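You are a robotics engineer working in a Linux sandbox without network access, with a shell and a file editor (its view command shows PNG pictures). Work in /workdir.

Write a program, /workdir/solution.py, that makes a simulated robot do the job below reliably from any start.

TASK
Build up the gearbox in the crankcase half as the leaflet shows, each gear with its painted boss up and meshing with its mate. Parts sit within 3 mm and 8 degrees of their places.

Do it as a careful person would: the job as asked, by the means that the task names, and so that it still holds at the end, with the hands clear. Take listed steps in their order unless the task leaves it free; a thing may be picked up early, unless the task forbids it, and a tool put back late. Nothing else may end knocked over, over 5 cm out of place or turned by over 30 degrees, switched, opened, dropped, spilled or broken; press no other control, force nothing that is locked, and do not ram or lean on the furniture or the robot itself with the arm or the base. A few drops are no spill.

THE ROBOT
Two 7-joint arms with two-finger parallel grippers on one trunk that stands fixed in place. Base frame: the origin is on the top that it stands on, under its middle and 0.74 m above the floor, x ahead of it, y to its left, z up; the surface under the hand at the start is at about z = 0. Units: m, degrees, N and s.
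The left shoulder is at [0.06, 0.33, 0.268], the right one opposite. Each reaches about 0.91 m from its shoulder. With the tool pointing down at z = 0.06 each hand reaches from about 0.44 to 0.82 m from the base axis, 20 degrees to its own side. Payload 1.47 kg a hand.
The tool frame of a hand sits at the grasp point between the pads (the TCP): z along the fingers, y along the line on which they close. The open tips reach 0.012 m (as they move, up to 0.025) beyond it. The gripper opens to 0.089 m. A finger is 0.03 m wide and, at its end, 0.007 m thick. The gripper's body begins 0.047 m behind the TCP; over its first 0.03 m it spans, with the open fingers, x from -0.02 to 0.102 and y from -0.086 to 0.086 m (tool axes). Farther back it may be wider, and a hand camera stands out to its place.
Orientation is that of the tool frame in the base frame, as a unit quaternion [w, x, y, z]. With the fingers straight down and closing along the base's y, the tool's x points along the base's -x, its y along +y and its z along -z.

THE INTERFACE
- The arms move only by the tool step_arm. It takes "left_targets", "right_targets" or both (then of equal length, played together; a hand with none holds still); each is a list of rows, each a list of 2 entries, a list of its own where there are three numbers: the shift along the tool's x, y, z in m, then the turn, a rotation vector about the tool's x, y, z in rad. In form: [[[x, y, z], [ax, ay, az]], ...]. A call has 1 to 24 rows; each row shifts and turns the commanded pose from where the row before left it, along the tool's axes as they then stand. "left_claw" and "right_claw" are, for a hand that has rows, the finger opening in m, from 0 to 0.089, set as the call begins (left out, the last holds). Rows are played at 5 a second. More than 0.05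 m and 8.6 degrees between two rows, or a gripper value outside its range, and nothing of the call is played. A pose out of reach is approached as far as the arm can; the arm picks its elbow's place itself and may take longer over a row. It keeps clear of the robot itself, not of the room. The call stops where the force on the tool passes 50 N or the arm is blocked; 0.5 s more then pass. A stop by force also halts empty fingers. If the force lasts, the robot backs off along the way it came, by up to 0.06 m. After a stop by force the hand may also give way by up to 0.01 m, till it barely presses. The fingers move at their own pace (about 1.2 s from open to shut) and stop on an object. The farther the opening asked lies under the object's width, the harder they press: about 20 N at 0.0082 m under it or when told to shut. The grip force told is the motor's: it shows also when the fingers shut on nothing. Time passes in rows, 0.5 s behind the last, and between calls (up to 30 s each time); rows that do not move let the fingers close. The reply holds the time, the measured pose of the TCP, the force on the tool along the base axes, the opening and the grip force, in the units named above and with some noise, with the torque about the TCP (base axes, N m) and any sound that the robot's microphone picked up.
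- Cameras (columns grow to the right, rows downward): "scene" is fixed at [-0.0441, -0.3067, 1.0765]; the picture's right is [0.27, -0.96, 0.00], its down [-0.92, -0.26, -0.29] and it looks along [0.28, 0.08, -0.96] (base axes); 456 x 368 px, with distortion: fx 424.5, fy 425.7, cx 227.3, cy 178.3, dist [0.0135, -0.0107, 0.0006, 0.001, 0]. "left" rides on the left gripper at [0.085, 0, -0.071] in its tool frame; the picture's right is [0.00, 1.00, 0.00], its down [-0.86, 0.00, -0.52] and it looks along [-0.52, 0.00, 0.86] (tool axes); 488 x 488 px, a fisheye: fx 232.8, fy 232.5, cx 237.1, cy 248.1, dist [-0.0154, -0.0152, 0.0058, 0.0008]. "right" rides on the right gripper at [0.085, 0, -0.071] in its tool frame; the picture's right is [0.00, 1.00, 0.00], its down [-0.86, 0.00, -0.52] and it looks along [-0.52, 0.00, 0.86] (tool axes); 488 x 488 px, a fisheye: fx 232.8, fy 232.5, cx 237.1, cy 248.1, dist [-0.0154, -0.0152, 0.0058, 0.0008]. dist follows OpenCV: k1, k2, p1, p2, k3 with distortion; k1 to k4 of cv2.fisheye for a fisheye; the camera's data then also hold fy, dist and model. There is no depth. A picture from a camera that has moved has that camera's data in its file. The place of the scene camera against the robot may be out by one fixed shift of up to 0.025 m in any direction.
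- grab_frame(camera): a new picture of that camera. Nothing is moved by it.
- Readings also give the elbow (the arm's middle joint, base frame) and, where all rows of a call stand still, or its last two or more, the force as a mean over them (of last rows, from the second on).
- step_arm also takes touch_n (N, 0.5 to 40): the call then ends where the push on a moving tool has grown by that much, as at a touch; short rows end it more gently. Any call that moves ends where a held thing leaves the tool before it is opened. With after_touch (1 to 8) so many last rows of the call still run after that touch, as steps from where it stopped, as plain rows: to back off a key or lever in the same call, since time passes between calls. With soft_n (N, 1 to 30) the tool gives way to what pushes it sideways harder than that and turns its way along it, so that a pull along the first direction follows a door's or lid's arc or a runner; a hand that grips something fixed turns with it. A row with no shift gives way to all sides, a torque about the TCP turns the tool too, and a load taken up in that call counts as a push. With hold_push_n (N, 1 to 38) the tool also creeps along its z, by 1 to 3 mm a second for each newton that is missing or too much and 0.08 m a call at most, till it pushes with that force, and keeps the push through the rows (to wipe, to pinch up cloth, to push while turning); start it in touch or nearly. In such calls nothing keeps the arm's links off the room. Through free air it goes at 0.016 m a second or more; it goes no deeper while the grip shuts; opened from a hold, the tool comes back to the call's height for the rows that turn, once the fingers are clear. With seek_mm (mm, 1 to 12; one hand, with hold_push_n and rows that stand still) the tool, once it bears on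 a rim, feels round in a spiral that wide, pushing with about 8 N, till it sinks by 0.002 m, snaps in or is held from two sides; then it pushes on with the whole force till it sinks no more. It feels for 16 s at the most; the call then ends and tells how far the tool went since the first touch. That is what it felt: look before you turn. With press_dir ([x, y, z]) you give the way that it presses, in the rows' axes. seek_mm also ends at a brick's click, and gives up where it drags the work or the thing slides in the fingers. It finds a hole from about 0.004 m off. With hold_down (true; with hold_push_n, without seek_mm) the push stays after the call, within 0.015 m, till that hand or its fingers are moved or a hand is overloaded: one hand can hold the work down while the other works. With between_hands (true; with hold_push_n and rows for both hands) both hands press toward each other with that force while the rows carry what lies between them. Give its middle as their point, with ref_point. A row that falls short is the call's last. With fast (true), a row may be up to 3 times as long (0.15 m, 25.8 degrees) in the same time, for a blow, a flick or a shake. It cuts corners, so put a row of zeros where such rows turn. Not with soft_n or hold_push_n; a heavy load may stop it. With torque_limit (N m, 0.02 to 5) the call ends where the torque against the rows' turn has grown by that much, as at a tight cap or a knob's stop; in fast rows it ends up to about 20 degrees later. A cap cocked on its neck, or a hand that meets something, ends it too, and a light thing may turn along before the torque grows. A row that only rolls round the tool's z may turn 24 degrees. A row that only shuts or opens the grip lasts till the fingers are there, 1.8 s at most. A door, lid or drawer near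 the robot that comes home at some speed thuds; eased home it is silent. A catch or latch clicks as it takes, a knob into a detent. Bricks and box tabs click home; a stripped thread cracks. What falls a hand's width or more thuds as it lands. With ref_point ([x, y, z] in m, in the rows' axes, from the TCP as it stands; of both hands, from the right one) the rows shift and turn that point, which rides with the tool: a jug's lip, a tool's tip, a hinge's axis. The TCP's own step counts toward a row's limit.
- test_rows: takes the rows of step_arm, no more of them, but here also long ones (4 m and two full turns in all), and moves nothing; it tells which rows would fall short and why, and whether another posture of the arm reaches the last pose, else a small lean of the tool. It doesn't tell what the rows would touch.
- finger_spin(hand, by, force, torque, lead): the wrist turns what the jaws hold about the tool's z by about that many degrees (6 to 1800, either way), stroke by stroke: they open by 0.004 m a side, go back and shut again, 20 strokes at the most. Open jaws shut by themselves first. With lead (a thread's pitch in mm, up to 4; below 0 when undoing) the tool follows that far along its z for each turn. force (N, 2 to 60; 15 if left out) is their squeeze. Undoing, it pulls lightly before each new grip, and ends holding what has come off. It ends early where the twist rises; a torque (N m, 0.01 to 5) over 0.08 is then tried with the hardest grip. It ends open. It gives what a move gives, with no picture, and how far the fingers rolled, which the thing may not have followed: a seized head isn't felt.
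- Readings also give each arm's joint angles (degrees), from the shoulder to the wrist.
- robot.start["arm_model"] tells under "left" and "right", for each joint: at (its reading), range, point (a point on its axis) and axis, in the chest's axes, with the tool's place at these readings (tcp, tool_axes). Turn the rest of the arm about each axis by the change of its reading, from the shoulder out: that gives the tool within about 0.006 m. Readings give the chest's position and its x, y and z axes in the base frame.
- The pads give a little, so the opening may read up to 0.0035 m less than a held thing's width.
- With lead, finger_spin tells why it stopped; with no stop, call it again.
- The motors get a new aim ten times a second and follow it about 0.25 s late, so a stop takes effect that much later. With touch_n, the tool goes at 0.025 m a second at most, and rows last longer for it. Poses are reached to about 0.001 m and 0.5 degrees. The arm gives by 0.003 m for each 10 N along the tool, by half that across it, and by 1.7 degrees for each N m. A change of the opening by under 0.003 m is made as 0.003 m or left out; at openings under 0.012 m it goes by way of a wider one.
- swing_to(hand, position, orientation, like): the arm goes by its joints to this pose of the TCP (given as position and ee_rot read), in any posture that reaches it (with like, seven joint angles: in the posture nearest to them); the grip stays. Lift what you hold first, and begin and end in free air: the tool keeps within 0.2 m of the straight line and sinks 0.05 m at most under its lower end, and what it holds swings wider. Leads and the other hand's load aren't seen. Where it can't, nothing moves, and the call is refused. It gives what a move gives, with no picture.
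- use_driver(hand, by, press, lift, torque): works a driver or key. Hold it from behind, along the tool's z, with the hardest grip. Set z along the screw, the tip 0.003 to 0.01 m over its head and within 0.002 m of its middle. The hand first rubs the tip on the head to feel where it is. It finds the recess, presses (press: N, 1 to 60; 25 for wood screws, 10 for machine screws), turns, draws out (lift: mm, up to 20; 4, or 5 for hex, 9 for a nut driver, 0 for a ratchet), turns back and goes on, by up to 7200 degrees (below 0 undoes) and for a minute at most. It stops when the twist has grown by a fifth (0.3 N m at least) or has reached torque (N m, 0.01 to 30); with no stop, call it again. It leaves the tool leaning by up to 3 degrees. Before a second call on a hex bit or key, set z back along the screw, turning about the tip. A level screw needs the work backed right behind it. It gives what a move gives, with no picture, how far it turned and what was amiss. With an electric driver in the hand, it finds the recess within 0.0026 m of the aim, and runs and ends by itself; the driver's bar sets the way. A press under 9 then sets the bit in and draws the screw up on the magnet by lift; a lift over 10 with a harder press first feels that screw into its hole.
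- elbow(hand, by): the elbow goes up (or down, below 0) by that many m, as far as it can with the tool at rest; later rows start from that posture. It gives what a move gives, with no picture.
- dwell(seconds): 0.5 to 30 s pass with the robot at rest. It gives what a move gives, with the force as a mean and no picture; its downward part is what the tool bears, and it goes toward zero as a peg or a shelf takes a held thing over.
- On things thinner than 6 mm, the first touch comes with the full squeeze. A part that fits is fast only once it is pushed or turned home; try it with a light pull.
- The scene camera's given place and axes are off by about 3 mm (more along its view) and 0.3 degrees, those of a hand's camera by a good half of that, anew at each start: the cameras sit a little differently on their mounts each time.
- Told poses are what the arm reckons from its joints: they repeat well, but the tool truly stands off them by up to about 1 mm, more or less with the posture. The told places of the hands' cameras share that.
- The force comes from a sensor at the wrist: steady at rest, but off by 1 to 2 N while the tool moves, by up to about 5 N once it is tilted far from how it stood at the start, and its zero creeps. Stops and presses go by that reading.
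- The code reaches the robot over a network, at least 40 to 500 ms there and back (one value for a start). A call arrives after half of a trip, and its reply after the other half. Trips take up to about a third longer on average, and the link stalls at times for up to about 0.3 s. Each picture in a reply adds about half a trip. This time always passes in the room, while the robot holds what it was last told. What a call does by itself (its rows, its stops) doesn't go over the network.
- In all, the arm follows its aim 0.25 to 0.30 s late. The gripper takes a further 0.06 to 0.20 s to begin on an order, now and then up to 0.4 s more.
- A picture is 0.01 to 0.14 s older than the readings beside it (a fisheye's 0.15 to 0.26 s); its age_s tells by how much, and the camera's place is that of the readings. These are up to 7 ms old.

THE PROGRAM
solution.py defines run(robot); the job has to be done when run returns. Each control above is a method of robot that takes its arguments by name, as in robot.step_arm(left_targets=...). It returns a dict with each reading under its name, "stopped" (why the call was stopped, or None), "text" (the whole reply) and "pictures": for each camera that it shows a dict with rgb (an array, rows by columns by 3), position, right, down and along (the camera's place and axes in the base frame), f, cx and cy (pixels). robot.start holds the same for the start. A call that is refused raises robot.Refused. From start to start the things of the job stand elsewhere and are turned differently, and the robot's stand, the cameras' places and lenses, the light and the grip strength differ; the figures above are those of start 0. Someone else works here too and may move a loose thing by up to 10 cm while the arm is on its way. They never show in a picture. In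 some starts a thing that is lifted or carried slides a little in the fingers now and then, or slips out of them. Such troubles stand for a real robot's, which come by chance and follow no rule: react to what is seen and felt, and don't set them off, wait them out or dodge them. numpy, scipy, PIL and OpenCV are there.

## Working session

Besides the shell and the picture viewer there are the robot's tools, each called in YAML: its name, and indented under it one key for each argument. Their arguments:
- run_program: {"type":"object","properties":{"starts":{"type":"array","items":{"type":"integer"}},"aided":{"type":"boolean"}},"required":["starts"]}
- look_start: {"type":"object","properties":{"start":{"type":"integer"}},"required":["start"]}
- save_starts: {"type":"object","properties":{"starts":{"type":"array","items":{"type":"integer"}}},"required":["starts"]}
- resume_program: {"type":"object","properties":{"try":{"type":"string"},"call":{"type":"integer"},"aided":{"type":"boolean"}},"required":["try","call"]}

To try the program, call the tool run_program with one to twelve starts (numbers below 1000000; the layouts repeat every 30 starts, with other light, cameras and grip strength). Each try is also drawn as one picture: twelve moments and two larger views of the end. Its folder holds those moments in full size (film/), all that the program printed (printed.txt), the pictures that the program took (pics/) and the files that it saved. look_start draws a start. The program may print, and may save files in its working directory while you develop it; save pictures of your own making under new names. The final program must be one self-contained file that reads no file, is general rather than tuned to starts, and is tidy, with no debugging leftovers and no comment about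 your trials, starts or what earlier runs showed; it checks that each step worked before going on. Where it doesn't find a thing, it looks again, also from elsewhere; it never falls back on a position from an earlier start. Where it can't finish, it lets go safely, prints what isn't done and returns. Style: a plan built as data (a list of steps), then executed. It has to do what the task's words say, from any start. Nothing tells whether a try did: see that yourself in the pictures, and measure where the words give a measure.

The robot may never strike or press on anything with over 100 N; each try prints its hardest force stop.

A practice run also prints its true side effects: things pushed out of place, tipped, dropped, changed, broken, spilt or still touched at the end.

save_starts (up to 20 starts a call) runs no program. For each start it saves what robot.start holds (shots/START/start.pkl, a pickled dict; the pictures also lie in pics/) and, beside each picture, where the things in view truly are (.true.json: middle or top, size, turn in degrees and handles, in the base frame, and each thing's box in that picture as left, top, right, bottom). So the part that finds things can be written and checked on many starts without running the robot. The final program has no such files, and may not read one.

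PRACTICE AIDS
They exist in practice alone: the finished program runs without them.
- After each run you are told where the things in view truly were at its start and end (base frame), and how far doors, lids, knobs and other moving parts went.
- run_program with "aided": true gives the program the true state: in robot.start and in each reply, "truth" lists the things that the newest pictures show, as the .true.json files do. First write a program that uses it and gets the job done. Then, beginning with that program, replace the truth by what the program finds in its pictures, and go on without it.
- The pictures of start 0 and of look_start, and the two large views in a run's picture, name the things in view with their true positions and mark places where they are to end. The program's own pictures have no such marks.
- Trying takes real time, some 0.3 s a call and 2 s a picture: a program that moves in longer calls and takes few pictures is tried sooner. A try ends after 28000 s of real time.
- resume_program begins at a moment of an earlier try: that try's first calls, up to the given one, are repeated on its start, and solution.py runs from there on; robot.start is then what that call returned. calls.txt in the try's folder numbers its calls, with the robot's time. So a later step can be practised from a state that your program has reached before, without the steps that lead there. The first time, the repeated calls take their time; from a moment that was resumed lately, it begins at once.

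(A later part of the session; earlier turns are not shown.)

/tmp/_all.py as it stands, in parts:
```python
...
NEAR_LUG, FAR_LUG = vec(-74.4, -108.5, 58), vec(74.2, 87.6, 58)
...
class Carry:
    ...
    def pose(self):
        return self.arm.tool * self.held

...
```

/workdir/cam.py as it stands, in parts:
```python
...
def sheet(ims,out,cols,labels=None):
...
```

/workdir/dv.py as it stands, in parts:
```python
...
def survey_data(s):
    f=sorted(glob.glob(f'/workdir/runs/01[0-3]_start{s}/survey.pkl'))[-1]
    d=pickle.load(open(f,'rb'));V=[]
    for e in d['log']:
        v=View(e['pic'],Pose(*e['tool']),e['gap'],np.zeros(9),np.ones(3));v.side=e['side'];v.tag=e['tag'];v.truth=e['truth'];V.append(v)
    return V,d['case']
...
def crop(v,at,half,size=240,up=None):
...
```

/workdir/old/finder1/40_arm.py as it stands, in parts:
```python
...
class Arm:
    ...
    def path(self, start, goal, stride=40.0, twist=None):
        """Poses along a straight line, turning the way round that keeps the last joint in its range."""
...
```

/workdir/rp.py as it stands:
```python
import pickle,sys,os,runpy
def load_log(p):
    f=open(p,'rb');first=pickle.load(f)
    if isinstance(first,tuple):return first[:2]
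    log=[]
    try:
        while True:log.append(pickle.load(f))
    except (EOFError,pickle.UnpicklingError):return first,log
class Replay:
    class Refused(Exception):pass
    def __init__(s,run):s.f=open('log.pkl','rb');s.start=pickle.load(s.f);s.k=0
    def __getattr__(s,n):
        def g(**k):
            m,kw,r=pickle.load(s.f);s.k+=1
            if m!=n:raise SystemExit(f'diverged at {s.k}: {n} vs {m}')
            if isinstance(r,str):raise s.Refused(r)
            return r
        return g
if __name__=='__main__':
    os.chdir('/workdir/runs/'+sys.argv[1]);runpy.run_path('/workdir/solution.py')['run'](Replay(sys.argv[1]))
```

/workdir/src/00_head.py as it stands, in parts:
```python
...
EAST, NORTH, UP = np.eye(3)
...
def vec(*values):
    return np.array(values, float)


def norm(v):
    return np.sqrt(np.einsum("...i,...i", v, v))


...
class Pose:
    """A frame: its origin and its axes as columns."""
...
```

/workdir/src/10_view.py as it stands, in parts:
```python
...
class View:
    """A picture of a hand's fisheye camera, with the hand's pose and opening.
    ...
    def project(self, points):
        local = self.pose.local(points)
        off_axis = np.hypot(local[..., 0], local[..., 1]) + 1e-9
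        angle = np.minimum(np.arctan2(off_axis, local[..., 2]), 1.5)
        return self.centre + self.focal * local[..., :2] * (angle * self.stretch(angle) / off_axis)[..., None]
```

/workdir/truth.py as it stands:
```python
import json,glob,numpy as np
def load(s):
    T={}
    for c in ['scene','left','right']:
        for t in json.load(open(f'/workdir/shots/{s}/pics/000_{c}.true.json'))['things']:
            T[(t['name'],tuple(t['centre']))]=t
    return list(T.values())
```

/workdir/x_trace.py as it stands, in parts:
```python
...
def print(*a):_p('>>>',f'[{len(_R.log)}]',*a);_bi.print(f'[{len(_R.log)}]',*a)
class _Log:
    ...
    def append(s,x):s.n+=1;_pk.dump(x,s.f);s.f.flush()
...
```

run_program:
  starts: [120,121,122,123,124,125,126,127,128,129,130,131]

```text
start 120: the program ran to its end; ended at 825 s after 461 calls; force stops 0; side effects: none; picture: runs/031_start120/film.png
truly, at the start (base frame, m): shaft bearing middle [0.092, 0.025, 0.006], turned 144.0 degrees; shaft bearing middle [0.285, 0.076, 0.018], turned 180.0 degrees; main shaft middle [0.461, -0.065, 0.065], turned -90.0 degrees; lay shaft middle [0.461, -0.015, 0.065], turned -90.0 degrees; white marked lay gear middle [0.448, -0.48, 0.02], turned -90.0 degrees; red marked main gear middle [0.358, -0.046, 0.02], turned -101.0 degrees; red marked lay gear middle [0.474, -0.628, 0.02], turned -25.0 degrees; yellow marked main gear middle [0.358, 0.02, 0.02], turned -75.0 degrees; yellow marked lay gear middle [0.351, -0.465, 0.02], turned -173.0 degrees; blue marked main gear middle [0.383, 0.085, 0.02], turned -90.0 degrees; blue marked lay gear middle [0.371, -0.58, 0.02], turned -105.0 degrees; thrust washer middle [0.298, -0.06, 0.021], turned -90.0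 degrees; thrust washer middle [0.298, 0.0, 0.021], turned -90.0 degrees; shift drum middle [0.506, 0.041, 0.046], turned -178.0 degrees; kick start spindle middle [0.461, 0.088, 0.062], turned -90.0 degrees; oil strainer middle [0.243, -0.48, 0.029], turned -90.0 degrees
truly, at the end (base frame, m): shaft bearing middle [0.369, -0.295, 0.056], turned 37.0 degrees; shaft bearing middle [0.369, -0.253, 0.056], turned -159.0 degrees; main shaft middle [0.369, -0.253, 0.09], turned -152.0 degrees; lay shaft middle [0.369, -0.295, 0.09], turned -68.0 degrees; white marked lay gear middle [0.369, -0.296, 0.071], turned -111.0 degrees; red marked main gear middle [0.369, -0.253, 0.087], turned -115.0 degrees; red marked lay gear middle [0.37, -0.296, 0.087], turned 112.0 degrees; yellow marked main gear middle [0.369, -0.253, 0.103], turned -75.0 degrees; yellow marked lay gear middle [0.37, -0.296, 0.103], turned -57.0 degrees; blue marked main gear middle [0.37, -0.253, 0.119], turned -91.0 degrees; blue marked lay gear middle [0.369, -0.295, 0.119], turned 15.0 degrees; thrust washer middle [0.37, -0.295, 0.128], turned -91.0 degrees; thrust washer middle [0.369, -0.253, 0.128], turned -88.0 degrees; shift drum middle [0.429, -0.271, 0.084], turned 177.0 degrees; kick start spindle middle [0.357, -0.353, 0.082], turned -88.0 degrees; oil strainer middle [0.313, -0.26, 0.053], turned -90.0 degrees
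main shaft's bearing (picture 2): it is not where it was
The gearbox is built up.

start 121: the program ran to its end; ended at 1046 s after 474 calls; force stops 0; side effects: none; picture: runs/031_start121/film.png
truly, at the start (base frame, m): shaft bearing middle [0.085, -0.055, 0.006], turned 118.0 degrees; shaft bearing middle [0.169, 0.051, 0.018], turned 86.0 degrees; main shaft middle [0.411, 0.185, 0.065], turned -90.0 degrees; lay shaft middle [0.411, 0.235, 0.065], turned -90.0 degrees; white marked lay gear middle [0.398, -0.23, 0.02], turned -90.0 degrees; red marked main gear middle [0.329, 0.22, 0.02], turned 177.0 degrees; red marked lay gear middle [0.408, -0.362, 0.02], turned 116.0 degrees; yellow marked main gear middle [0.466, 0.292, 0.014], turned 160.0 degrees; yellow marked lay gear middle [0.308, -0.23, 0.02], turned -90.0 degrees; blue marked main gear middle [0.349, 0.321, 0.02], turned -4.0 degrees; blue marked lay gear middle [0.329, -0.301, 0.02], turned -172.0 degrees; thrust washer middle [0.248, 0.19, 0.021], turned -90.0 degrees; thrust washer middle [0.248, 0.25, 0.021], turned -90.0 degrees; shift drum middle [0.273, 0.214, 0.058], turned 41.0 degrees; kick start spindle middle [0.411, 0.338, 0.062], turned -90.0 degrees; oil strainer middle [0.193, -0.23, 0.029], turned -90.0 degrees
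truly, at the end (base frame, m): shaft bearing middle [0.319, -0.003, 0.056], turned 48.0 degrees; main shaft middle [0.319, -0.003, 0.09], turned -141.0 degrees; lay shaft middle [0.319, -0.045, 0.09], turned -123.0 degrees; white marked lay gear middle [0.319, -0.045, 0.071], turned 0.0 degrees; red marked main gear middle [0.319, -0.003, 0.087], turned 97.0 degrees; red marked lay gear middle [0.319, -0.045, 0.087], turned -146.0 degrees; yellow marked lay gear middle [0.319, -0.045, 0.103], turned 1.0 degrees; blue marked main gear middle [0.319, -0.003, 0.119], turned -117.0 degrees; blue marked lay gear middle [0.319, -0.045, 0.119], turned -65.0 degrees; thrust washer middle [0.319, -0.045, 0.128], turned -83.0 degrees; thrust washer middle [0.319, -0.003, 0.128], turned -120.0 degrees; shift drum middle [0.379, -0.021, 0.084], turned -16.0 degrees; kick start spindle middle [0.307, -0.103, 0.082], turned -168.0 degrees; oil strainer middle [0.263, -0.01, 0.053], turned 90.0 degrees; hollow dowel middle [0.244, -0.111, 0.06], turned -165.0 degrees; hollow dowel middle [0.394, 0.085, 0.06], turned 87.0 degrees
near dowel (picture 10): the fingers met something
The gearbox is built up.

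start 122: the program ran to its end; ended at 965 s after 472 calls; force stops 0; side effects: none; picture: runs/031_start122/film.png
truly, at the start (base frame, m): shaft bearing middle [0.196, -0.018, 0.018], turned 24.0 degrees; shaft bearing middle [0.241, 0.333, 0.018], turned 20.0 degrees; main shaft middle [0.398, 0.381, 0.064], turned 65.0 degrees; lay shaft middle [0.462, 0.285, 0.065], turned -90.0 degrees; white marked lay gear middle [0.446, -0.159, 0.02], turned -30.0 degrees; red marked main gear middle [0.425, 0.22, 0.02], turned 89.0 degrees; red marked lay gear middle [0.511, -0.303, 0.016], turned 118.0 degrees; yellow marked main gear middle [0.379, 0.305, 0.02], turned -80.0 degrees; yellow marked lay gear middle [0.347, -0.186, 0.02], turned -147.0 degrees; blue marked main gear middle [0.311, 0.394, 0.02], turned -20.0 degrees; blue marked lay gear middle [0.414, -0.306, 0.02], turned 168.0 degrees; thrust washer middle [0.298, 0.24, 0.021], turned -90.0 degrees; thrust washer middle [0.298, 0.3, 0.021], turned -90.0 degrees; shift drum middle [0.321, 0.246, 0.058], turned 86.0 degrees; kick start spindle middle [0.389, 0.362, 0.026], turned -108.0 degrees; oil strainer middle [0.243, -0.18, 0.029], turned -90.0 degrees
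truly, at the end (base frame, m): shaft bearing middle [0.369, 0.047, 0.056], turned 56.0 degrees; main shaft middle [0.369, 0.047, 0.09], turned -37.0 degrees; lay shaft middle [0.369, 0.005, 0.09], turned -136.0 degrees; white marked lay gear middle [0.37, 0.005, 0.071], turned 55.0 degrees; red marked main gear middle [0.369, 0.047, 0.087], turned 25.0 degrees; red marked lay gear middle [0.369, 0.005, 0.087], turned 175.0 degrees; yellow marked main gear middle [0.369, 0.047, 0.103], turned -129.0 degrees; yellow marked lay gear middle [0.369, 0.005, 0.103], turned -95.0 degrees; blue marked main gear middle [0.369, 0.047, 0.119], turned -28.0 degrees; blue marked lay gear middle [0.369, 0.005, 0.119], turned -103.0 degrees; thrust washer middle [0.369, 0.005, 0.128], turned -100.0 degrees; thrust washer middle [0.369, 0.047, 0.128], turned 106.0 degrees; shift drum middle [0.429, 0.029, 0.084], turned 40.0 degrees; kick start spindle middle [0.357, -0.053, 0.082], turned 16.0 degrees; oil strainer middle [0.313, 0.04, 0.053], turned -90.0 degrees; hollow dowel middle [0.444, 0.135, 0.06], turned -128.0 degrees
The gearbox is built up.

start 123: the program ran to its end; ended at 1033 s after 455 calls; force stops 0; side effects: none; picture: runs/031_start123/film.png
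truly, at the start (base frame, m): shaft bearing middle [0.09, 0.003, 0.006], turned -155.0 degrees; shaft bearing middle [0.162, -0.014, 0.018], turned 85.0 degrees; main shaft middle [0.446, 0.349, 0.064], turned 27.0 degrees; lay shaft middle [0.411, 0.235, 0.065], turned -90.0 degrees; white marked lay gear middle [0.398, -0.23, 0.02], turned -90.0 degrees; red marked main gear middle [0.467, 0.292, 0.008], turned -89.0 degrees; red marked lay gear middle [0.443, -0.323, 0.02], turned 117.0 degrees; yellow marked main gear middle [0.345, 0.327, 0.02], turned -27.0 degrees; yellow marked lay gear middle [0.308, -0.23, 0.02], turned -90.0 degrees; blue marked main gear middle [0.254, 0.347, 0.02], turned -107.0 degrees; blue marked lay gear middle [0.288, -0.348, 0.02], turned 76.0 degrees; thrust washer middle [0.248, 0.19, 0.021], turned -90.0 degrees; thrust washer middle [0.248, 0.25, 0.021], turned -90.0 degrees; shift drum middle [0.298, 0.208, 0.058], turned 36.0 degrees; kick start spindle middle [0.285, 0.283, 0.056], turned -21.0 degrees; oil strainer middle [0.193, -0.23, 0.029], turned -90.0 degrees
truly, at the end (base frame, m): shaft bearing middle [0.319, -0.003, 0.056], turned 55.0 degrees; main shaft middle [0.319, -0.003, 0.09], turned -28.0 degrees; lay shaft middle [0.319, -0.045, 0.09], turned -129.0 degrees; white marked lay gear middle [0.319, -0.045, 0.071], turned -16.0 degrees; red marked main gear middle [0.319, -0.003, 0.087], turned -143.0 degrees; red marked lay gear middle [0.319, -0.045, 0.087], turned -165.0 degrees; yellow marked main gear middle [0.319, -0.003, 0.103], turned -80.0 degrees; yellow marked lay gear middle [0.319, -0.045, 0.103], turned -1.0 degrees; blue marked main gear middle [0.319, -0.003, 0.119], turned -131.0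 degrees; blue marked lay gear middle [0.319, -0.045, 0.119], turned 176.0 degrees; thrust washer middle [0.32, -0.003, 0.128], turned 80.0 degrees; thrust washer middle [0.319, -0.045, 0.128], turned -38.0 degrees; shift drum middle [0.379, -0.021, 0.084], turned 49.0 degrees; kick start spindle middle [0.307, -0.103, 0.082], turned -87.0 degrees; oil strainer middle [0.263, -0.01, 0.053], turned 90.0 degrees; hollow dowel middle [0.393, 0.085, 0.06], turned -65.0 degrees
blue main gear (picture 7): the fingers met something
The gearbox is built up.

start 124: the program ran to its end; ended at 872 s after 480 calls; force stops 0; side effects: none; picture: runs/031_start124/film.png
truly, at the start (base frame, m): shaft bearing middle [0.166, 0.019, 0.018], turned -53.0 degrees; shaft bearing middle [0.247, 0.333, 0.018], turned 20.0 degrees; main shaft middle [0.461, 0.28, 0.052], turned 126.0 degrees; lay shaft middle [0.411, 0.185, 0.065], turned -90.0 degrees; white marked lay gear middle [0.398, -0.28, 0.02], turned -90.0 degrees; red marked main gear middle [0.373, 0.147, 0.02], turned 167.0 degrees; red marked lay gear middle [0.441, -0.406, 0.02], turned -98.0 degrees; yellow marked main gear middle [0.333, 0.21, 0.02], turned -89.0 degrees; yellow marked lay gear middle [0.308, -0.28, 0.02], turned -90.0 degrees; blue marked main gear middle [0.333, 0.285, 0.02], turned -90.0 degrees; blue marked lay gear middle [0.308, -0.375, 0.02], turned -90.0 degrees; thrust washer middle [0.248, 0.14, 0.021], turned -90.0 degrees; thrust washer middle [0.248, 0.201, 0.021], turned -91.0 degrees; shift drum middle [0.321, 0.177, 0.029], turned 82.0 degrees; kick start spindle middle [0.411, 0.288, 0.062], turned -90.0 degrees; oil strainer middle [0.193, -0.28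, 0.029], turned -90.0 degrees
truly, at the end (base frame, m): shaft bearing middle [0.319, -0.053, 0.056], turned -24.0 degrees; main shaft middle [0.319, -0.053, 0.09], turned 39.0 degrees; lay shaft middle [0.319, -0.095, 0.09], turned -127.0 degrees; white marked lay gear middle [0.319, -0.095, 0.071], turned 11.0 degrees; red marked lay gear middle [0.319, -0.095, 0.087], turned -17.0 degrees; yellow marked lay gear middle [0.319, -0.094, 0.103], turned -17.0 degrees; blue marked main gear middle [0.319, -0.053, 0.119], turned -138.0 degrees; blue marked lay gear middle [0.319, -0.095, 0.119], turned 42.0 degrees; thrust washer middle [0.319, -0.053, 0.128], turned -88.0 degrees; thrust washer middle [0.319, -0.094, 0.128], turned -89.0 degrees; shift drum middle [0.379, -0.071, 0.084], turned 136.0 degrees; kick start spindle middle [0.307, -0.153, 0.082], turned -156.0 degrees; oil strainer middle [0.263, -0.06, 0.053], turned 91.0 degrees; hollow dowel middle [0.245, -0.161, 0.06], turned 81.0 degrees; hollow dowel middle [0.394, 0.035, 0.06], turned -173.0 degrees; blue work shirt middle [0.312, 0.497, 0.048], its own corners (two of the hem, then the upper outer ends) [[0.304, 0.592, 0.008], [0.331, 0.486, 0.006], [0.182, 0.578, 0.016], [0.372, 0.566, 0.005]], the middle of its top edge [0.277, 0.386, 0.008], 12% lying open
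main shaft's bearing (picture 2): it is not where it was
The gearbox is built up.

start 125: the program ran to its end; ended at 1022 s after 575 calls; force stops 0; side effects: none; picture: runs/031_start125/film.png
truly, at the start (base frame, m): shaft bearing middle [0.141, 0.199, 0.018], turned 85.0 degrees; shaft bearing middle [0.163, 0.487, 0.018], turned 2.0 degrees; main shaft middle [0.439, 0.44, 0.064], turned 24.0 degrees; lay shaft middle [0.412, 0.385, 0.065], turned -90.0 degrees; white marked lay gear middle [0.398, -0.08, 0.02], turned -90.0 degrees; red marked main gear middle [0.333, 0.335, 0.02], turned -90.0 degrees; red marked lay gear middle [0.46, -0.192, 0.017], turned 26.0 degrees; yellow marked main gear middle [0.352, 0.419, 0.02], turned -128.0 degrees; yellow marked lay gear middle [0.317, -0.102, 0.02], turned 59.0 degrees; blue marked main gear middle [0.358, 0.504, 0.02], turned -178.0 degrees; blue marked lay gear middle [0.304, -0.196, 0.02], turned -177.0 degrees; thrust washer middle [0.248, 0.34, 0.021], turned -90.0 degrees; thrust washer middle [0.248, 0.4, 0.021], turned -90.0 degrees; shift drum middle [0.251, 0.469, 0.058], turned -147.0 degrees; kick start spindle middle [0.283, 0.349, 0.056], turned 62.0 degrees; oil strainer middle [0.193, -0.08, 0.029], turned -90.0 degrees
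truly, at the end (base frame, m): shaft bearing middle [0.319, 0.146, 0.056], turned -137.0 degrees; main shaft middle [0.319, 0.147, 0.09], turned -24.0 degrees; lay shaft middle [0.319, 0.104, 0.09], turned -152.0 degrees; white marked lay gear middle [0.32, 0.104, 0.071], turned -110.0 degrees; red marked main gear middle [0.319, 0.147, 0.087], turned -117.0 degrees; red marked lay gear middle [0.319, 0.105, 0.087], turned 75.0 degrees; yellow marked main gear middle [0.319, 0.147, 0.103], turned 128.0 degrees; yellow marked lay gear middle [0.32, 0.104, 0.103], turned 58.0 degrees; blue marked main gear middle [0.319, 0.147, 0.119], turned 168.0 degrees; blue marked lay gear middle [0.32, 0.105, 0.119], turned -106.0 degrees; thrust washer middle [0.319, 0.104, 0.128], turned 114.0 degrees; thrust washer middle [0.32, 0.147, 0.128], turned -97.0 degrees; shift drum middle [0.379, 0.129, 0.084], turned 169.0 degrees; kick start spindle middle [0.307, 0.046, 0.082], turned -3.0 degrees; oil strainer middle [0.263, 0.14, 0.053], turned -90.0 degrees; hollow dowel middle [0.245, 0.038, 0.06], turned -33.0 degrees
white lay gear (picture 4): it slipped out of the fingers
white lay gear (picture 4): it slipped out of the fingers
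yellow lay gear (picture 6): it slipped out of the fingers
kick start spindle (picture 9): it slipped out of the fingers
The gearbox is built up.

start 126: the program ran to its end; ended at 892 s after 453 calls; force stops 0; side effects: none; picture: runs/031_start126/film.png
truly, at the start (base frame, m): shaft bearing middle [0.217, 0.35, 0.018], turned 69.0 degrees; shaft bearing middle [0.18, -0.032, 0.018], turned -58.0 degrees; main shaft middle [0.462, 0.236, 0.052], turned -38.0 degrees; lay shaft middle [0.411, 0.235, 0.065], turned -90.0 degrees; white marked lay gear middle [0.398, -0.23, 0.02], turned -90.0 degrees; red marked main gear middle [0.346, 0.201, 0.02], turned 86.0 degrees; red marked lay gear middle [0.398, -0.325, 0.02], turned -90.0 degrees; yellow marked main gear middle [0.333, 0.26, 0.02], turned -90.0 degrees; yellow marked lay gear middle [0.309, -0.207, 0.02], turned -126.0 degrees; blue marked main gear middle [0.353, 0.345, 0.02], turned -169.0 degrees; blue marked lay gear middle [0.331, -0.336, 0.02], turned 95.0 degrees; thrust washer middle [0.248, 0.19, 0.021], turned -90.0 degrees; thrust washer middle [0.248, 0.253, 0.021], turned -90.0 degrees; shift drum middle [0.465, 0.289, 0.046], turned 178.0 degrees; kick start spindle middle [0.249, 0.231, 0.064], turned 146.0 degrees; oil strainer middle [0.193, -0.23, 0.029], turned -90.0 degrees
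truly, at the end (base frame, m): shaft bearing middle [0.319, -0.003, 0.056], turned -24.0 degrees; main shaft middle [0.319, -0.003, 0.09], turned -137.0 degrees; lay shaft middle [0.319, -0.045, 0.09], turned -131.0 degrees; white marked lay gear middle [0.319, -0.045, 0.071], turned -2.0 degrees; red marked lay gear middle [0.319, -0.045, 0.087], turned -20.0 degrees; yellow marked lay gear middle [0.319, -0.045, 0.103], turned -63.0 degrees; blue marked main gear middle [0.319, -0.003, 0.119], turned 44.0 degrees; blue marked lay gear middle [0.319, -0.045, 0.119], turned -173.0 degrees; thrust washer middle [0.319, -0.003, 0.128], turned -102.0 degrees; thrust washer middle [0.319, -0.045, 0.128], turned -102.0 degrees; shift drum middle [0.379, -0.021, 0.084], turned 172.0 degrees; kick start spindle middle [0.307, -0.103, 0.082], turned 97.0 degrees; oil strainer middle [0.263, -0.01, 0.053], turned 89.0 degrees; hollow dowel middle [0.245, -0.111, 0.06], turned 16.0 degrees; hollow dowel middle [0.394, 0.085, 0.06], turned -116.0 degrees; blue work shirt middle [0.248, 0.53, 0.048], its own corners (two of the hem, then the upper outer ends) [[0.244, 0.624, 0.008], [0.267, 0.518, 0.006], [0.121, 0.615, 0.016], [0.311, 0.596, 0.005]], the middle of its top edge [0.21, 0.42, 0.008], 12% lying open
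The gearbox is built up.

start 127: the program ran to its end; ended at 919 s after 486 calls; force stops 0; side effects: none; picture: runs/031_start127/film.png
truly, at the start (base frame, m): shaft bearing middle [0.203, 0.383, 0.018], turned 157.0 degrees; shaft bearing middle [0.186, 0.141, 0.018], turned -110.0 degrees; main shaft middle [0.365, 0.317, 0.064], turned 81.0 degrees; lay shaft middle [0.411, 0.285, 0.065], turned -90.0 degrees; white marked lay gear middle [0.416, -0.176, 0.02], turned 11.0 degrees; red marked main gear middle [0.367, 0.222, 0.02], turned 26.0 degrees; red marked lay gear middle [0.3, -0.312, 0.02], turned -10.0 degrees; yellow marked main gear middle [0.302, 0.291, 0.02], turned -114.0 degrees; yellow marked lay gear middle [0.308, -0.18, 0.02], turned -90.0 degrees; blue marked main gear middle [0.333, 0.385, 0.02], turned -90.0 degrees; blue marked lay gear middle [0.287, -0.243, 0.02], turned -92.0 degrees; thrust washer middle [0.248, 0.24, 0.021], turned -90.0 degrees; thrust washer middle [0.248, 0.3, 0.021], turned -90.0 degrees; shift drum middle [0.264, 0.369, 0.058], turned 119.0 degrees; kick start spindle middle [0.311, 0.22, 0.026], turned -89.0 degrees; oil strainer middle [0.193, -0.18, 0.029], turned -90.0 degrees
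truly, at the end (base frame, m): shaft bearing middle [0.319, 0.047, 0.056], turned -60.0 degrees; main shaft middle [0.319, 0.047, 0.09], turned 35.0 degrees; lay shaft middle [0.319, 0.005, 0.09], turned -135.0 degrees; white marked lay gear middle [0.319, 0.005, 0.071], turned -10.0 degrees; red marked main gear middle [0.319, 0.047, 0.087], turned -40.0 degrees; red marked lay gear middle [0.319, 0.005, 0.087], turned 58.0 degrees; yellow marked main gear middle [0.319, 0.047, 0.103], turned 177.0 degrees; yellow marked lay gear middle [0.319, 0.005, 0.103], turned -14.0 degrees; blue marked main gear middle [0.319, 0.047, 0.119], turned -176.0 degrees; blue marked lay gear middle [0.319, 0.005, 0.119], turned -26.0 degrees; thrust washer middle [0.319, 0.047, 0.128], turned -103.0 degrees; thrust washer middle [0.319, 0.005, 0.128], turned -107.0 degrees; shift drum middle [0.379, 0.029, 0.084], turned 89.0 degrees; kick start spindle middle [0.307, -0.053, 0.082], turned 29.0 degrees; oil strainer middle [0.263, 0.04, 0.053], turned -90.0 degrees; hollow dowel middle [0.245, -0.062, 0.06], turned -29.0 degrees
The gearbox is built up.

start 128: the program ran to its end; ended at 935 s after 522 calls; force stops 0; side effects: none; picture: runs/031_start128/film.png
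truly, at the start (base frame, m): shaft bearing middle [0.244, 0.055, 0.018], turned 8.0 degrees; shaft bearing middle [0.078, 0.195, 0.006], turned 75.0 degrees; main shaft middle [0.461, 0.235, 0.065], turned -90.0 degrees; lay shaft middle [0.462, 0.285, 0.065], turned -90.0 degrees; white marked lay gear middle [0.468, -0.186, 0.02], turned 96.0 degrees; red marked main gear middle [0.351, 0.229, 0.02], turned 81.0 degrees; red marked lay gear middle [0.486, -0.291, 0.02], turned -180.0 degrees; yellow marked main gear middle [0.318, 0.399, 0.02], turned -13.0 degrees; yellow marked lay gear middle [0.346, -0.171, 0.02], turned -139.0 degrees; blue marked main gear middle [0.404, 0.326, 0.02], turned 97.0 degrees; blue marked lay gear middle [0.343, -0.26, 0.02], turned -179.0 degrees; thrust washer middle [0.298, 0.24, 0.021], turned -90.0 degrees; thrust washer middle [0.298, 0.3, 0.021], turned -90.0 degrees; shift drum middle [0.317, 0.309, 0.058], turned -71.0 degrees; kick start spindle middle [0.506, 0.376, 0.044], turned -142.0 degrees; oil strainer middle [0.243, -0.18, 0.029], turned -90.0 degrees
truly, at the end (base frame, m): shaft bearing middle [0.369, 0.047, 0.056], turned -54.0 degrees; main shaft middle [0.369, 0.047, 0.09], turned -101.0 degrees; lay shaft middle [0.369, 0.005, 0.09], turned -144.0 degrees; white marked lay gear middle [0.369, 0.005, 0.071], turned 144.0 degrees; red marked main gear middle [0.369, 0.047, 0.087], turned 71.0 degrees; red marked lay gear middle [0.369, 0.005, 0.087], turned -110.0 degrees; yellow marked lay gear middle [0.369, 0.005, 0.103], turned -61.0 degrees; blue marked main gear middle [0.369, 0.047, 0.119], turned 45.0 degrees; blue marked lay gear middle [0.369, 0.005, 0.119], turned -112.0 degrees; thrust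 washer middle [0.369, 0.047, 0.128], turned -99.0 degrees; thrust washer middle [0.369, 0.005, 0.128], turned -112.0 degrees; shift drum middle [0.429, 0.029, 0.084], turned -83.0 degrees; kick start spindle middle [0.357, -0.053, 0.082], turned 134.0 degrees; oil strainer middle [0.313, 0.04, 0.053], turned -90.0 degrees; hollow dowel middle [0.295, -0.061, 0.06], turned -149.0 degrees; hollow dowel middle [0.444, 0.135, 0.06], turned 22.0 degrees
lay shaft's bearing (picture 2): it is not where it was
red main gear (picture 5): it slipped out of the fingers
The gearbox is built up.

start 129: the program ran to its end; ended at 1002 s after 517 calls; force stops 0; side effects: none; picture: runs/031_start129/film.png
truly, at the start (base frame, m): shaft bearing middle [0.148, -0.072, 0.006], turned -60.0 degrees; shaft bearing middle [0.24, 0.121, 0.018], turned 149.0 degrees; main shaft middle [0.461, 0.135, 0.065], turned -90.0 degrees; lay shaft middle [0.461, 0.185, 0.065], turned -90.0 degrees; white marked lay gear middle [0.442, -0.294, 0.02], turned 103.0 degrees; red marked main gear middle [0.383, 0.135, 0.02], turned -90.0 degrees; red marked lay gear middle [0.448, -0.375, 0.02], turned -90.0 degrees; yellow marked main gear middle [0.383, 0.21, 0.02], turned -90.0 degrees; yellow marked lay gear middle [0.355, -0.309, 0.02], turned 175.0 degrees; blue marked main gear middle [0.356, 0.285, 0.02], turned 152.0 degrees; blue marked lay gear middle [0.337, -0.427, 0.02], turned 53.0 degrees; thrust washer middle [0.298, 0.14, 0.021], turned -90.0 degrees; thrust washer middle [0.298, 0.2, 0.021], turned -90.0 degrees; shift drum middle [0.511, 0.214, 0.046], turned -143.0 degrees; kick start spindle middle [0.382, 0.283, 0.032], turned 54.0 degrees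; oil strainer middle [0.243, -0.28, 0.029], turned -90.0 degrees
truly, at the end (base frame, m): shaft bearing middle [0.369, -0.053, 0.056], turned 162.0 degrees; main shaft middle [0.369, -0.053, 0.09], turned -107.0 degrees; lay shaft middle [0.369, -0.095, 0.09], turned -124.0 degrees; white marked lay gear middle [0.369, -0.095, 0.071], turned -171.0 degrees; red marked main gear middle [0.369, -0.053, 0.087], turned -92.0 degrees; red marked lay gear middle [0.369, -0.095, 0.087], turned -7.0 degrees; yellow marked main gear middle [0.369, -0.053, 0.103], turned -118.0 degrees; yellow marked lay gear middle [0.369, -0.095, 0.103], turned -101.0 degrees; blue marked main gear middle [0.369, -0.053, 0.119], turned 124.0 degrees; blue marked lay gear middle [0.369, -0.095, 0.119], turned 144.0 degrees; thrust washer middle [0.369, -0.053, 0.128], turned -98.0 degrees; thrust washer middle [0.369, -0.095, 0.128], turned -115.0 degrees; shift drum middle [0.429, -0.071, 0.084], turned -152.0 degrees; kick start spindle middle [0.357, -0.153, 0.082], turned -1.0 degrees; oil strainer middle [0.313, -0.06, 0.053], turned -90.0 degrees; hollow dowel middle [0.295, -0.161, 0.06], turned -146.0 degrees
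lay shaft's bearing (picture 2): it is not where it was
blue lay gear (picture 7): it stands 6 mm proud
The gearbox is built up.

start 130: the program ran to its end; ended at 932 s after 481 calls; force stops 0; side effects: none; picture: runs/031_start130/film.png
truly, at the start (base frame, m): shaft bearing middle [0.125, -0.089, 0.012], turned -46.0 degrees; shaft bearing middle [0.21, 0.311, 0.018], turned 45.0 degrees; main shaft middle [0.411, 0.185, 0.065], turned -90.0 degrees; lay shaft middle [0.411, 0.235, 0.065], turned -90.0 degrees; white marked lay gear middle [0.398, -0.23, 0.02], turned -90.0 degrees; red marked main gear middle [0.3, 0.19, 0.02], turned -75.0 degrees; red marked lay gear middle [0.417, -0.315, 0.02], turned 121.0 degrees; yellow marked main gear middle [0.333, 0.26, 0.02], turned -90.0 degrees; yellow marked lay gear middle [0.314, -0.187, 0.02], turned 86.0 degrees; blue marked main gear middle [0.333, 0.335, 0.02], turned -90.0 degrees; blue marked lay gear middle [0.307, -0.366, 0.02], turned -148.0 degrees; thrust washer middle [0.248, 0.19, 0.021], turned -90.0 degrees; thrust washer middle [0.248, 0.25, 0.021], turned -90.0 degrees; shift drum middle [0.46, 0.275, 0.046], turned 127.0 degrees; kick start spindle middle [0.273, 0.259, 0.056], turned 73.0 degrees; oil strainer middle [0.193, -0.23, 0.029], turned -90.0 degrees
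truly, at the end (base frame, m): shaft bearing middle [0.319, -0.003, 0.056], turned 60.0 degrees; main shaft middle [0.319, -0.003, 0.09], turned -109.0 degrees; lay shaft middle [0.319, -0.045, 0.09], turned -138.0 degrees; white marked lay gear middle [0.319, -0.045, 0.071], turned -25.0 degrees; red marked lay gear middle [0.319, -0.045, 0.087], turned -139.0 degrees; yellow marked lay gear middle [0.319, -0.045, 0.103], turned 105.0 degrees; blue marked main gear middle [0.32, -0.003, 0.119], turned -103.0 degrees; blue marked lay gear middle [0.319, -0.045, 0.119], turned -51.0 degrees; thrust washer middle [0.32, -0.003, 0.128], turned -97.0 degrees; thrust washer middle [0.319, -0.045, 0.128], turned -100.0 degrees; shift drum middle [0.379, -0.021, 0.084], turned 124.0 degrees; kick start spindle middle [0.307, -0.103, 0.082], turned 17.0 degrees; oil strainer middle [0.263, -0.01, 0.053], turned 90.0 degrees; hollow dowel middle [0.245, -0.111, 0.06], turned -130.0 degrees; hollow dowel middle [0.394, 0.085, 0.06], turned -79.0 degrees; blue work shirt middle [0.236, 0.538, 0.048], its own corners (two of the hem, then the upper outer ends) [[0.235, 0.633, 0.008], [0.254, 0.526, 0.006], [0.112, 0.628, 0.016], [0.301, 0.602, 0.005]], the middle of its top edge [0.194, 0.43, 0.008], 12% lying open
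lay shaft's bearing (picture 2): it is not where it was
The gearbox is built up.

start 131: the program ran to its end; ended at 1105 s after 502 calls; force stops 0; side effects: none; picture: runs/031_start131/film.png
truly, at the start (base frame, m): shaft bearing middle [0.103, -0.046, 0.006], turned 118.0 degrees; shaft bearing middle [0.231, 0.007, 0.018], turned -27.0 degrees; main shaft middle [0.302, 0.255, 0.064], turned -59.0 degrees; lay shaft middle [0.461, 0.185, 0.065], turned -90.0 degrees; white marked lay gear middle [0.457, -0.26, 0.02], turned 141.0 degrees; red marked main gear middle [0.4, 0.136, 0.02], turned -143.0 degrees; red marked lay gear middle [0.496, -0.375, 0.02], turned 22.0 degrees; yellow marked main gear middle [0.383, 0.21, 0.02], turned -90.0 degrees; yellow marked lay gear middle [0.358, -0.28, 0.02], turned -90.0 degrees; blue marked main gear middle [0.392, 0.3, 0.02], turned 59.0 degrees; blue marked lay gear middle [0.384, -0.409, 0.02], turned 175.0 degrees; thrust washer middle [0.298, 0.14, 0.021], turned -90.0 degrees; thrust washer middle [0.298, 0.2, 0.021], turned -90.0 degrees; shift drum middle [0.323, 0.198, 0.058], turned -96.0 degrees; kick start spindle middle [0.517, 0.265, 0.044], turned -171.0 degrees; oil strainer middle [0.243, -0.28, 0.029], turned -90.0 degrees
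truly, at the end (base frame, m): shaft bearing middle [0.369, -0.053, 0.056], turned -61.0 degrees; main shaft middle [0.369, -0.053, 0.09], turned -100.0 degrees; lay shaft middle [0.369, -0.095, 0.09], turned -129.0 degrees; white marked lay gear middle [0.369, -0.095, 0.071], turned -145.0 degrees; red marked main gear middle [0.37, -0.053, 0.087], turned -101.0 degrees; red marked lay gear middle [0.369, -0.095, 0.087], turned 77.0 degrees; yellow marked main gear middle [0.369, -0.053, 0.103], turned -155.0 degrees; yellow marked lay gear middle [0.369, -0.095, 0.103], turned 14.0 degrees; blue marked main gear middle [0.369, -0.053, 0.119], turned 60.0 degrees; blue marked lay gear middle [0.369, -0.095, 0.119], turned -61.0 degrees; thrust washer middle [0.369, -0.053, 0.128], turned -95.0 degrees; thrust washer middle [0.369, -0.095, 0.128], turned -100.0 degrees; shift drum middle [0.429, -0.071, 0.084], turned -153.0 degrees; kick start spindle middle [0.357, -0.153, 0.082], turned 122.0 degrees; oil strainer middle [0.313, -0.061, 0.053], turned -90.0 degrees; hollow dowel middle [0.295, -0.162, 0.06], turned 132.0 degrees
white lay gear (picture 4): it slipped out of the fingers
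The gearbox is built up.
```

```bash
cd /workdir; cp solution.py old/final_031.py; ls runs/031_start120; ls runs/031_start120/film runs/031_start120/pics | tail -30; tail -5 runs/031_start120/calls.txt; cat runs/031_start120/printed.txt; grep -n 'def ' dv.py
```

```text
calls.txt
film
film.png
pics
printed.txt
solution.py
424_right.json
424_right.png
434_right.json
434_right.png
437_right.json
437_right.png
440_right.json
440_right.png
447_right.json
447_right.png
456_right.json
456_right.png
460_right.json
460_right.png
463_right.json
463_right.png
471_right.json
471_right.png
479_right.json
479_right.png
481_right.json
481_right.png
484_right.json
484_right.png
486_right.json
486_right.png
495_right.json
495_right.png
504_right.json
504_right.png
457 818.9 s step_arm
458 819.0 s grab_frame
459 822.1 s step_arm
460 823.7 s step_arm
461 825.4 s step_arm
main shaft's bearing (picture 2): it is not where it was
The gearbox is built up.
8:def TRACE(tag,*a):LAST[tag]=a
13:def survey_data(s):
19:def topview(v,x0,x1,y0,y1,z,px):
24:def _mounted(v,m,w=1):
31:def survey(s):
35:def truths(V):
41:def crop(v,at,half,size=240,up=None):
47:    def to(Q):
51:def dots(im,uv,col=(255,0,0)):
55:def runsnaps(run):
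60:def old_views(run,mounts={'left':[2.01,-.21,.08,.251,-.041,-.156],'right':[-1.54,-.06,-.26,-.013,.203,-.066]}):
69:def runlog_old(run):
74:def true_pose(t):
77:def sideview(v,pose,h,half=20,px=.25):
86:def overlay(s,p,half,size=370,gain=1.4):
96:def ev_view(d):
99:def evs(*runs):return [e for r in runs for e in pickle.load(open(f'/workdir/runs/{r}/events.pkl','rb'))]
100:def ev_true(e,near):
104:def runlog(run):
107:def run_views(run,a=0,upto=10**9,mounts=None):
119:    def __init__(s,start):s.start=start
120:    def test_rows(s,**k):return {}
121:def ev_bench(run,e,large=False):
129:def calls(run,a,b):
```

```bash
cd /workdir; ls runs/031_start120/film; cat runs/031_start120/pics/504_right.json | head -c 900; echo; sed -n 1,50p dv.py; python -c "
from PIL import Image;import glob
for f in sorted(glob.glob('runs/031_start120/film/*'))[-4:]:print(f,Image.open(f).size)"
```

```text
00_0s.png
01_30s.png
02_65s.png
03_115s.png
04_158s.png
05_204s.png
06_269s.png
07_339s.png
08_423s.png
09_522s.png
10_684s.png
11_825s.png
{"position": [0.4324, -0.2595, 0.2603], "right": [-0.0107, -1.0, -0.0004], "down": [-0.8585, 0.009, 0.5128], "along": [-0.5128, 0.0058, -0.8585], "f": 232.8, "cx": 237.1, "cy": 248.1, "fy": 232.5, "dist": [-0.0154, -0.0152, 0.0058, 0.0008], "model": "fisheye", "age_s": 0.236}
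"dev helpers on top of the production sources"
import glob,pickle,sys,json,time
import numpy as np
np.set_printoptions(precision=2,suppress=True,linewidth=200)
_src=''.join(open(f).read()+'\n' for f in sorted(glob.glob('/workdir/src/*.py')))
open('/tmp/_all.py','w').write(_src)
LAST={}
def TRACE(tag,*a):LAST[tag]=a
exec(compile(_src,'/tmp/_all.py','exec'))
from cam import sheet
from rp import load_log
import truth as _t
def survey_data(s):
    f=sorted(glob.glob(f'/workdir/runs/01[0-3]_start{s}/survey.pkl'))[-1]
    d=pickle.load(open(f,'rb'));V=[]
    for e in d['log']:
        v=View(e['pic'],Pose(*e['tool']),e['gap'],np.zeros(9),np.ones(3));v.side=e['side'];v.tag=e['tag'];v.truth=e['truth'];V.append(v)
    return V,d['case']
def topview(v,x0,x1,y0,y1,z,px):
    X,Y=np.meshgrid(np.arange(x1,x0,-px),np.arange(y1,y0,-px),indexing='ij')
    uv=v.project(np.stack([X,Y,0*X+z],-1)).astype(np.float32)
    return np.clip(cv2.remap(getattr(v,'rgb',v.smooth),uv[...,0],uv[...,1],cv2.INTER_CUBIC),0,255).astype(np.uint8)
_cal=pickle.load(open('/workdir/cal.pkl','rb'))
def _mounted(v,m,w=1):
    o=replace(v,mount=np.array(m),white=v.white*w)
    for k in('side','tag','truth','k'):
        if hasattr(v,k):setattr(o,k,getattr(v,k))
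    return o
View.mounted=_mounted
View.rgb=property(lambda v:np.float32(v.picture['rgb'])[...,:3]/np.float32(v.white))
def survey(s):
    V,c=survey_data(s);out=[v.mounted(_cal[s][v.side][2]) for v in V]
    wb={side:white_of(Pose(c.astype(float)),[v for v in out if v.side==side and v.tag<3]) for side in('left','right')}
    return [v.mounted(v.mount,wb[v.side]) for v in out],Pose(c.astype(float))
def truths(V):
    T={}
    for v in V:
        tt=v.truth['things'] if isinstance(v.truth,dict) else v.truth
        for t in tt: T[t['name'],tuple(t['centre'])]=t
    return list(T.values())
def crop(v,at,half,size=240,up=None):
    "virtual pinhole view toward a point"
    d=unit(at-v.pose.at);r=unit(np.cross(d,UP if up is None else up));dn=np.cross(d,r)
    a=np.linspace(-half,half,size);P=at+a[None,:,None]*r+a[:,None,None]*dn
    uv=v.project(P).astype(np.float32)
    im=np.clip(cv2.remap(getattr(v,'rgb',v.smooth),uv[...,0],uv[...,1],cv2.INTER_CUBIC),0,255).astype(np.uint8)
    def to(Q):
        q=Q-v.pose.at;q=v.pose.at+q*(norm(at-v.pose.at)/(q@d))[:,None]-at
        return np.stack([q@r,q@dn],1)/half*(size-1)/2+(size-1)/2
    return im,to
runs/031_start120/film/08_423s.png (640, 400)
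runs/031_start120/film/09_522s.png (640, 400)
runs/031_start120/film/10_684s.png (640, 400)
runs/031_start120/film/11_825s.png (640, 400)
```

```bash
cd /workdir; cat > t_end.py <<'E'
"crops of the seats from a try's own last pictures"
from dv import *
from PIL import Image
import os
def views(run):
    for f in sorted(glob.glob(f'runs/{run}/pics/*_left.json')+glob.glob(f'runs/{run}/pics/*_right.json'),key=lambda f:-int(os.path.basename(f).split('_')[0])):
        d=json.load(open(f));d['rgb']=np.array(Image.open(f[:-4]+'png').convert('RGB'))
        v=View(d,Pose(np.zeros(3)),20,np.zeros(9),np.ones(3));v.k=os.path.basename(f)[:-5];yield v
ims=[]
for run in sys.argv[1:]:
    s=int(run.split('start')[1]);c=survey_data(s%30)[1].astype(float)
    V=list(itertools.islice(views(run),14))
    for at,half in((FAR_LUG+2*UP,24),(NEAR_LUG+2*UP,24),(vec(0,-25,90),85)):
        P=c+at
        v=next((v for v in V if norm(v.project(P)-v.centre)<200 and v.project(P)[1]<330 and norm(v.pose.at-P)<(270 if half<50 else 400)),V[0])
        im,_=crop(v,P,half,160);im=np.clip(im*1.3,0,255).astype(np.uint8)
        cv2.putText(im,f'{s} {v.k[:3]}',(2,12),0,.4,(255,255,0));ims.append(im)
sheet(ims,'a',9)
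E
export OMP_NUM_THREADS=1 OPENBLAS_NUM_THREADS=1; python t_end.py $(ls runs | grep ^031_)
```

```text
(no output)
```

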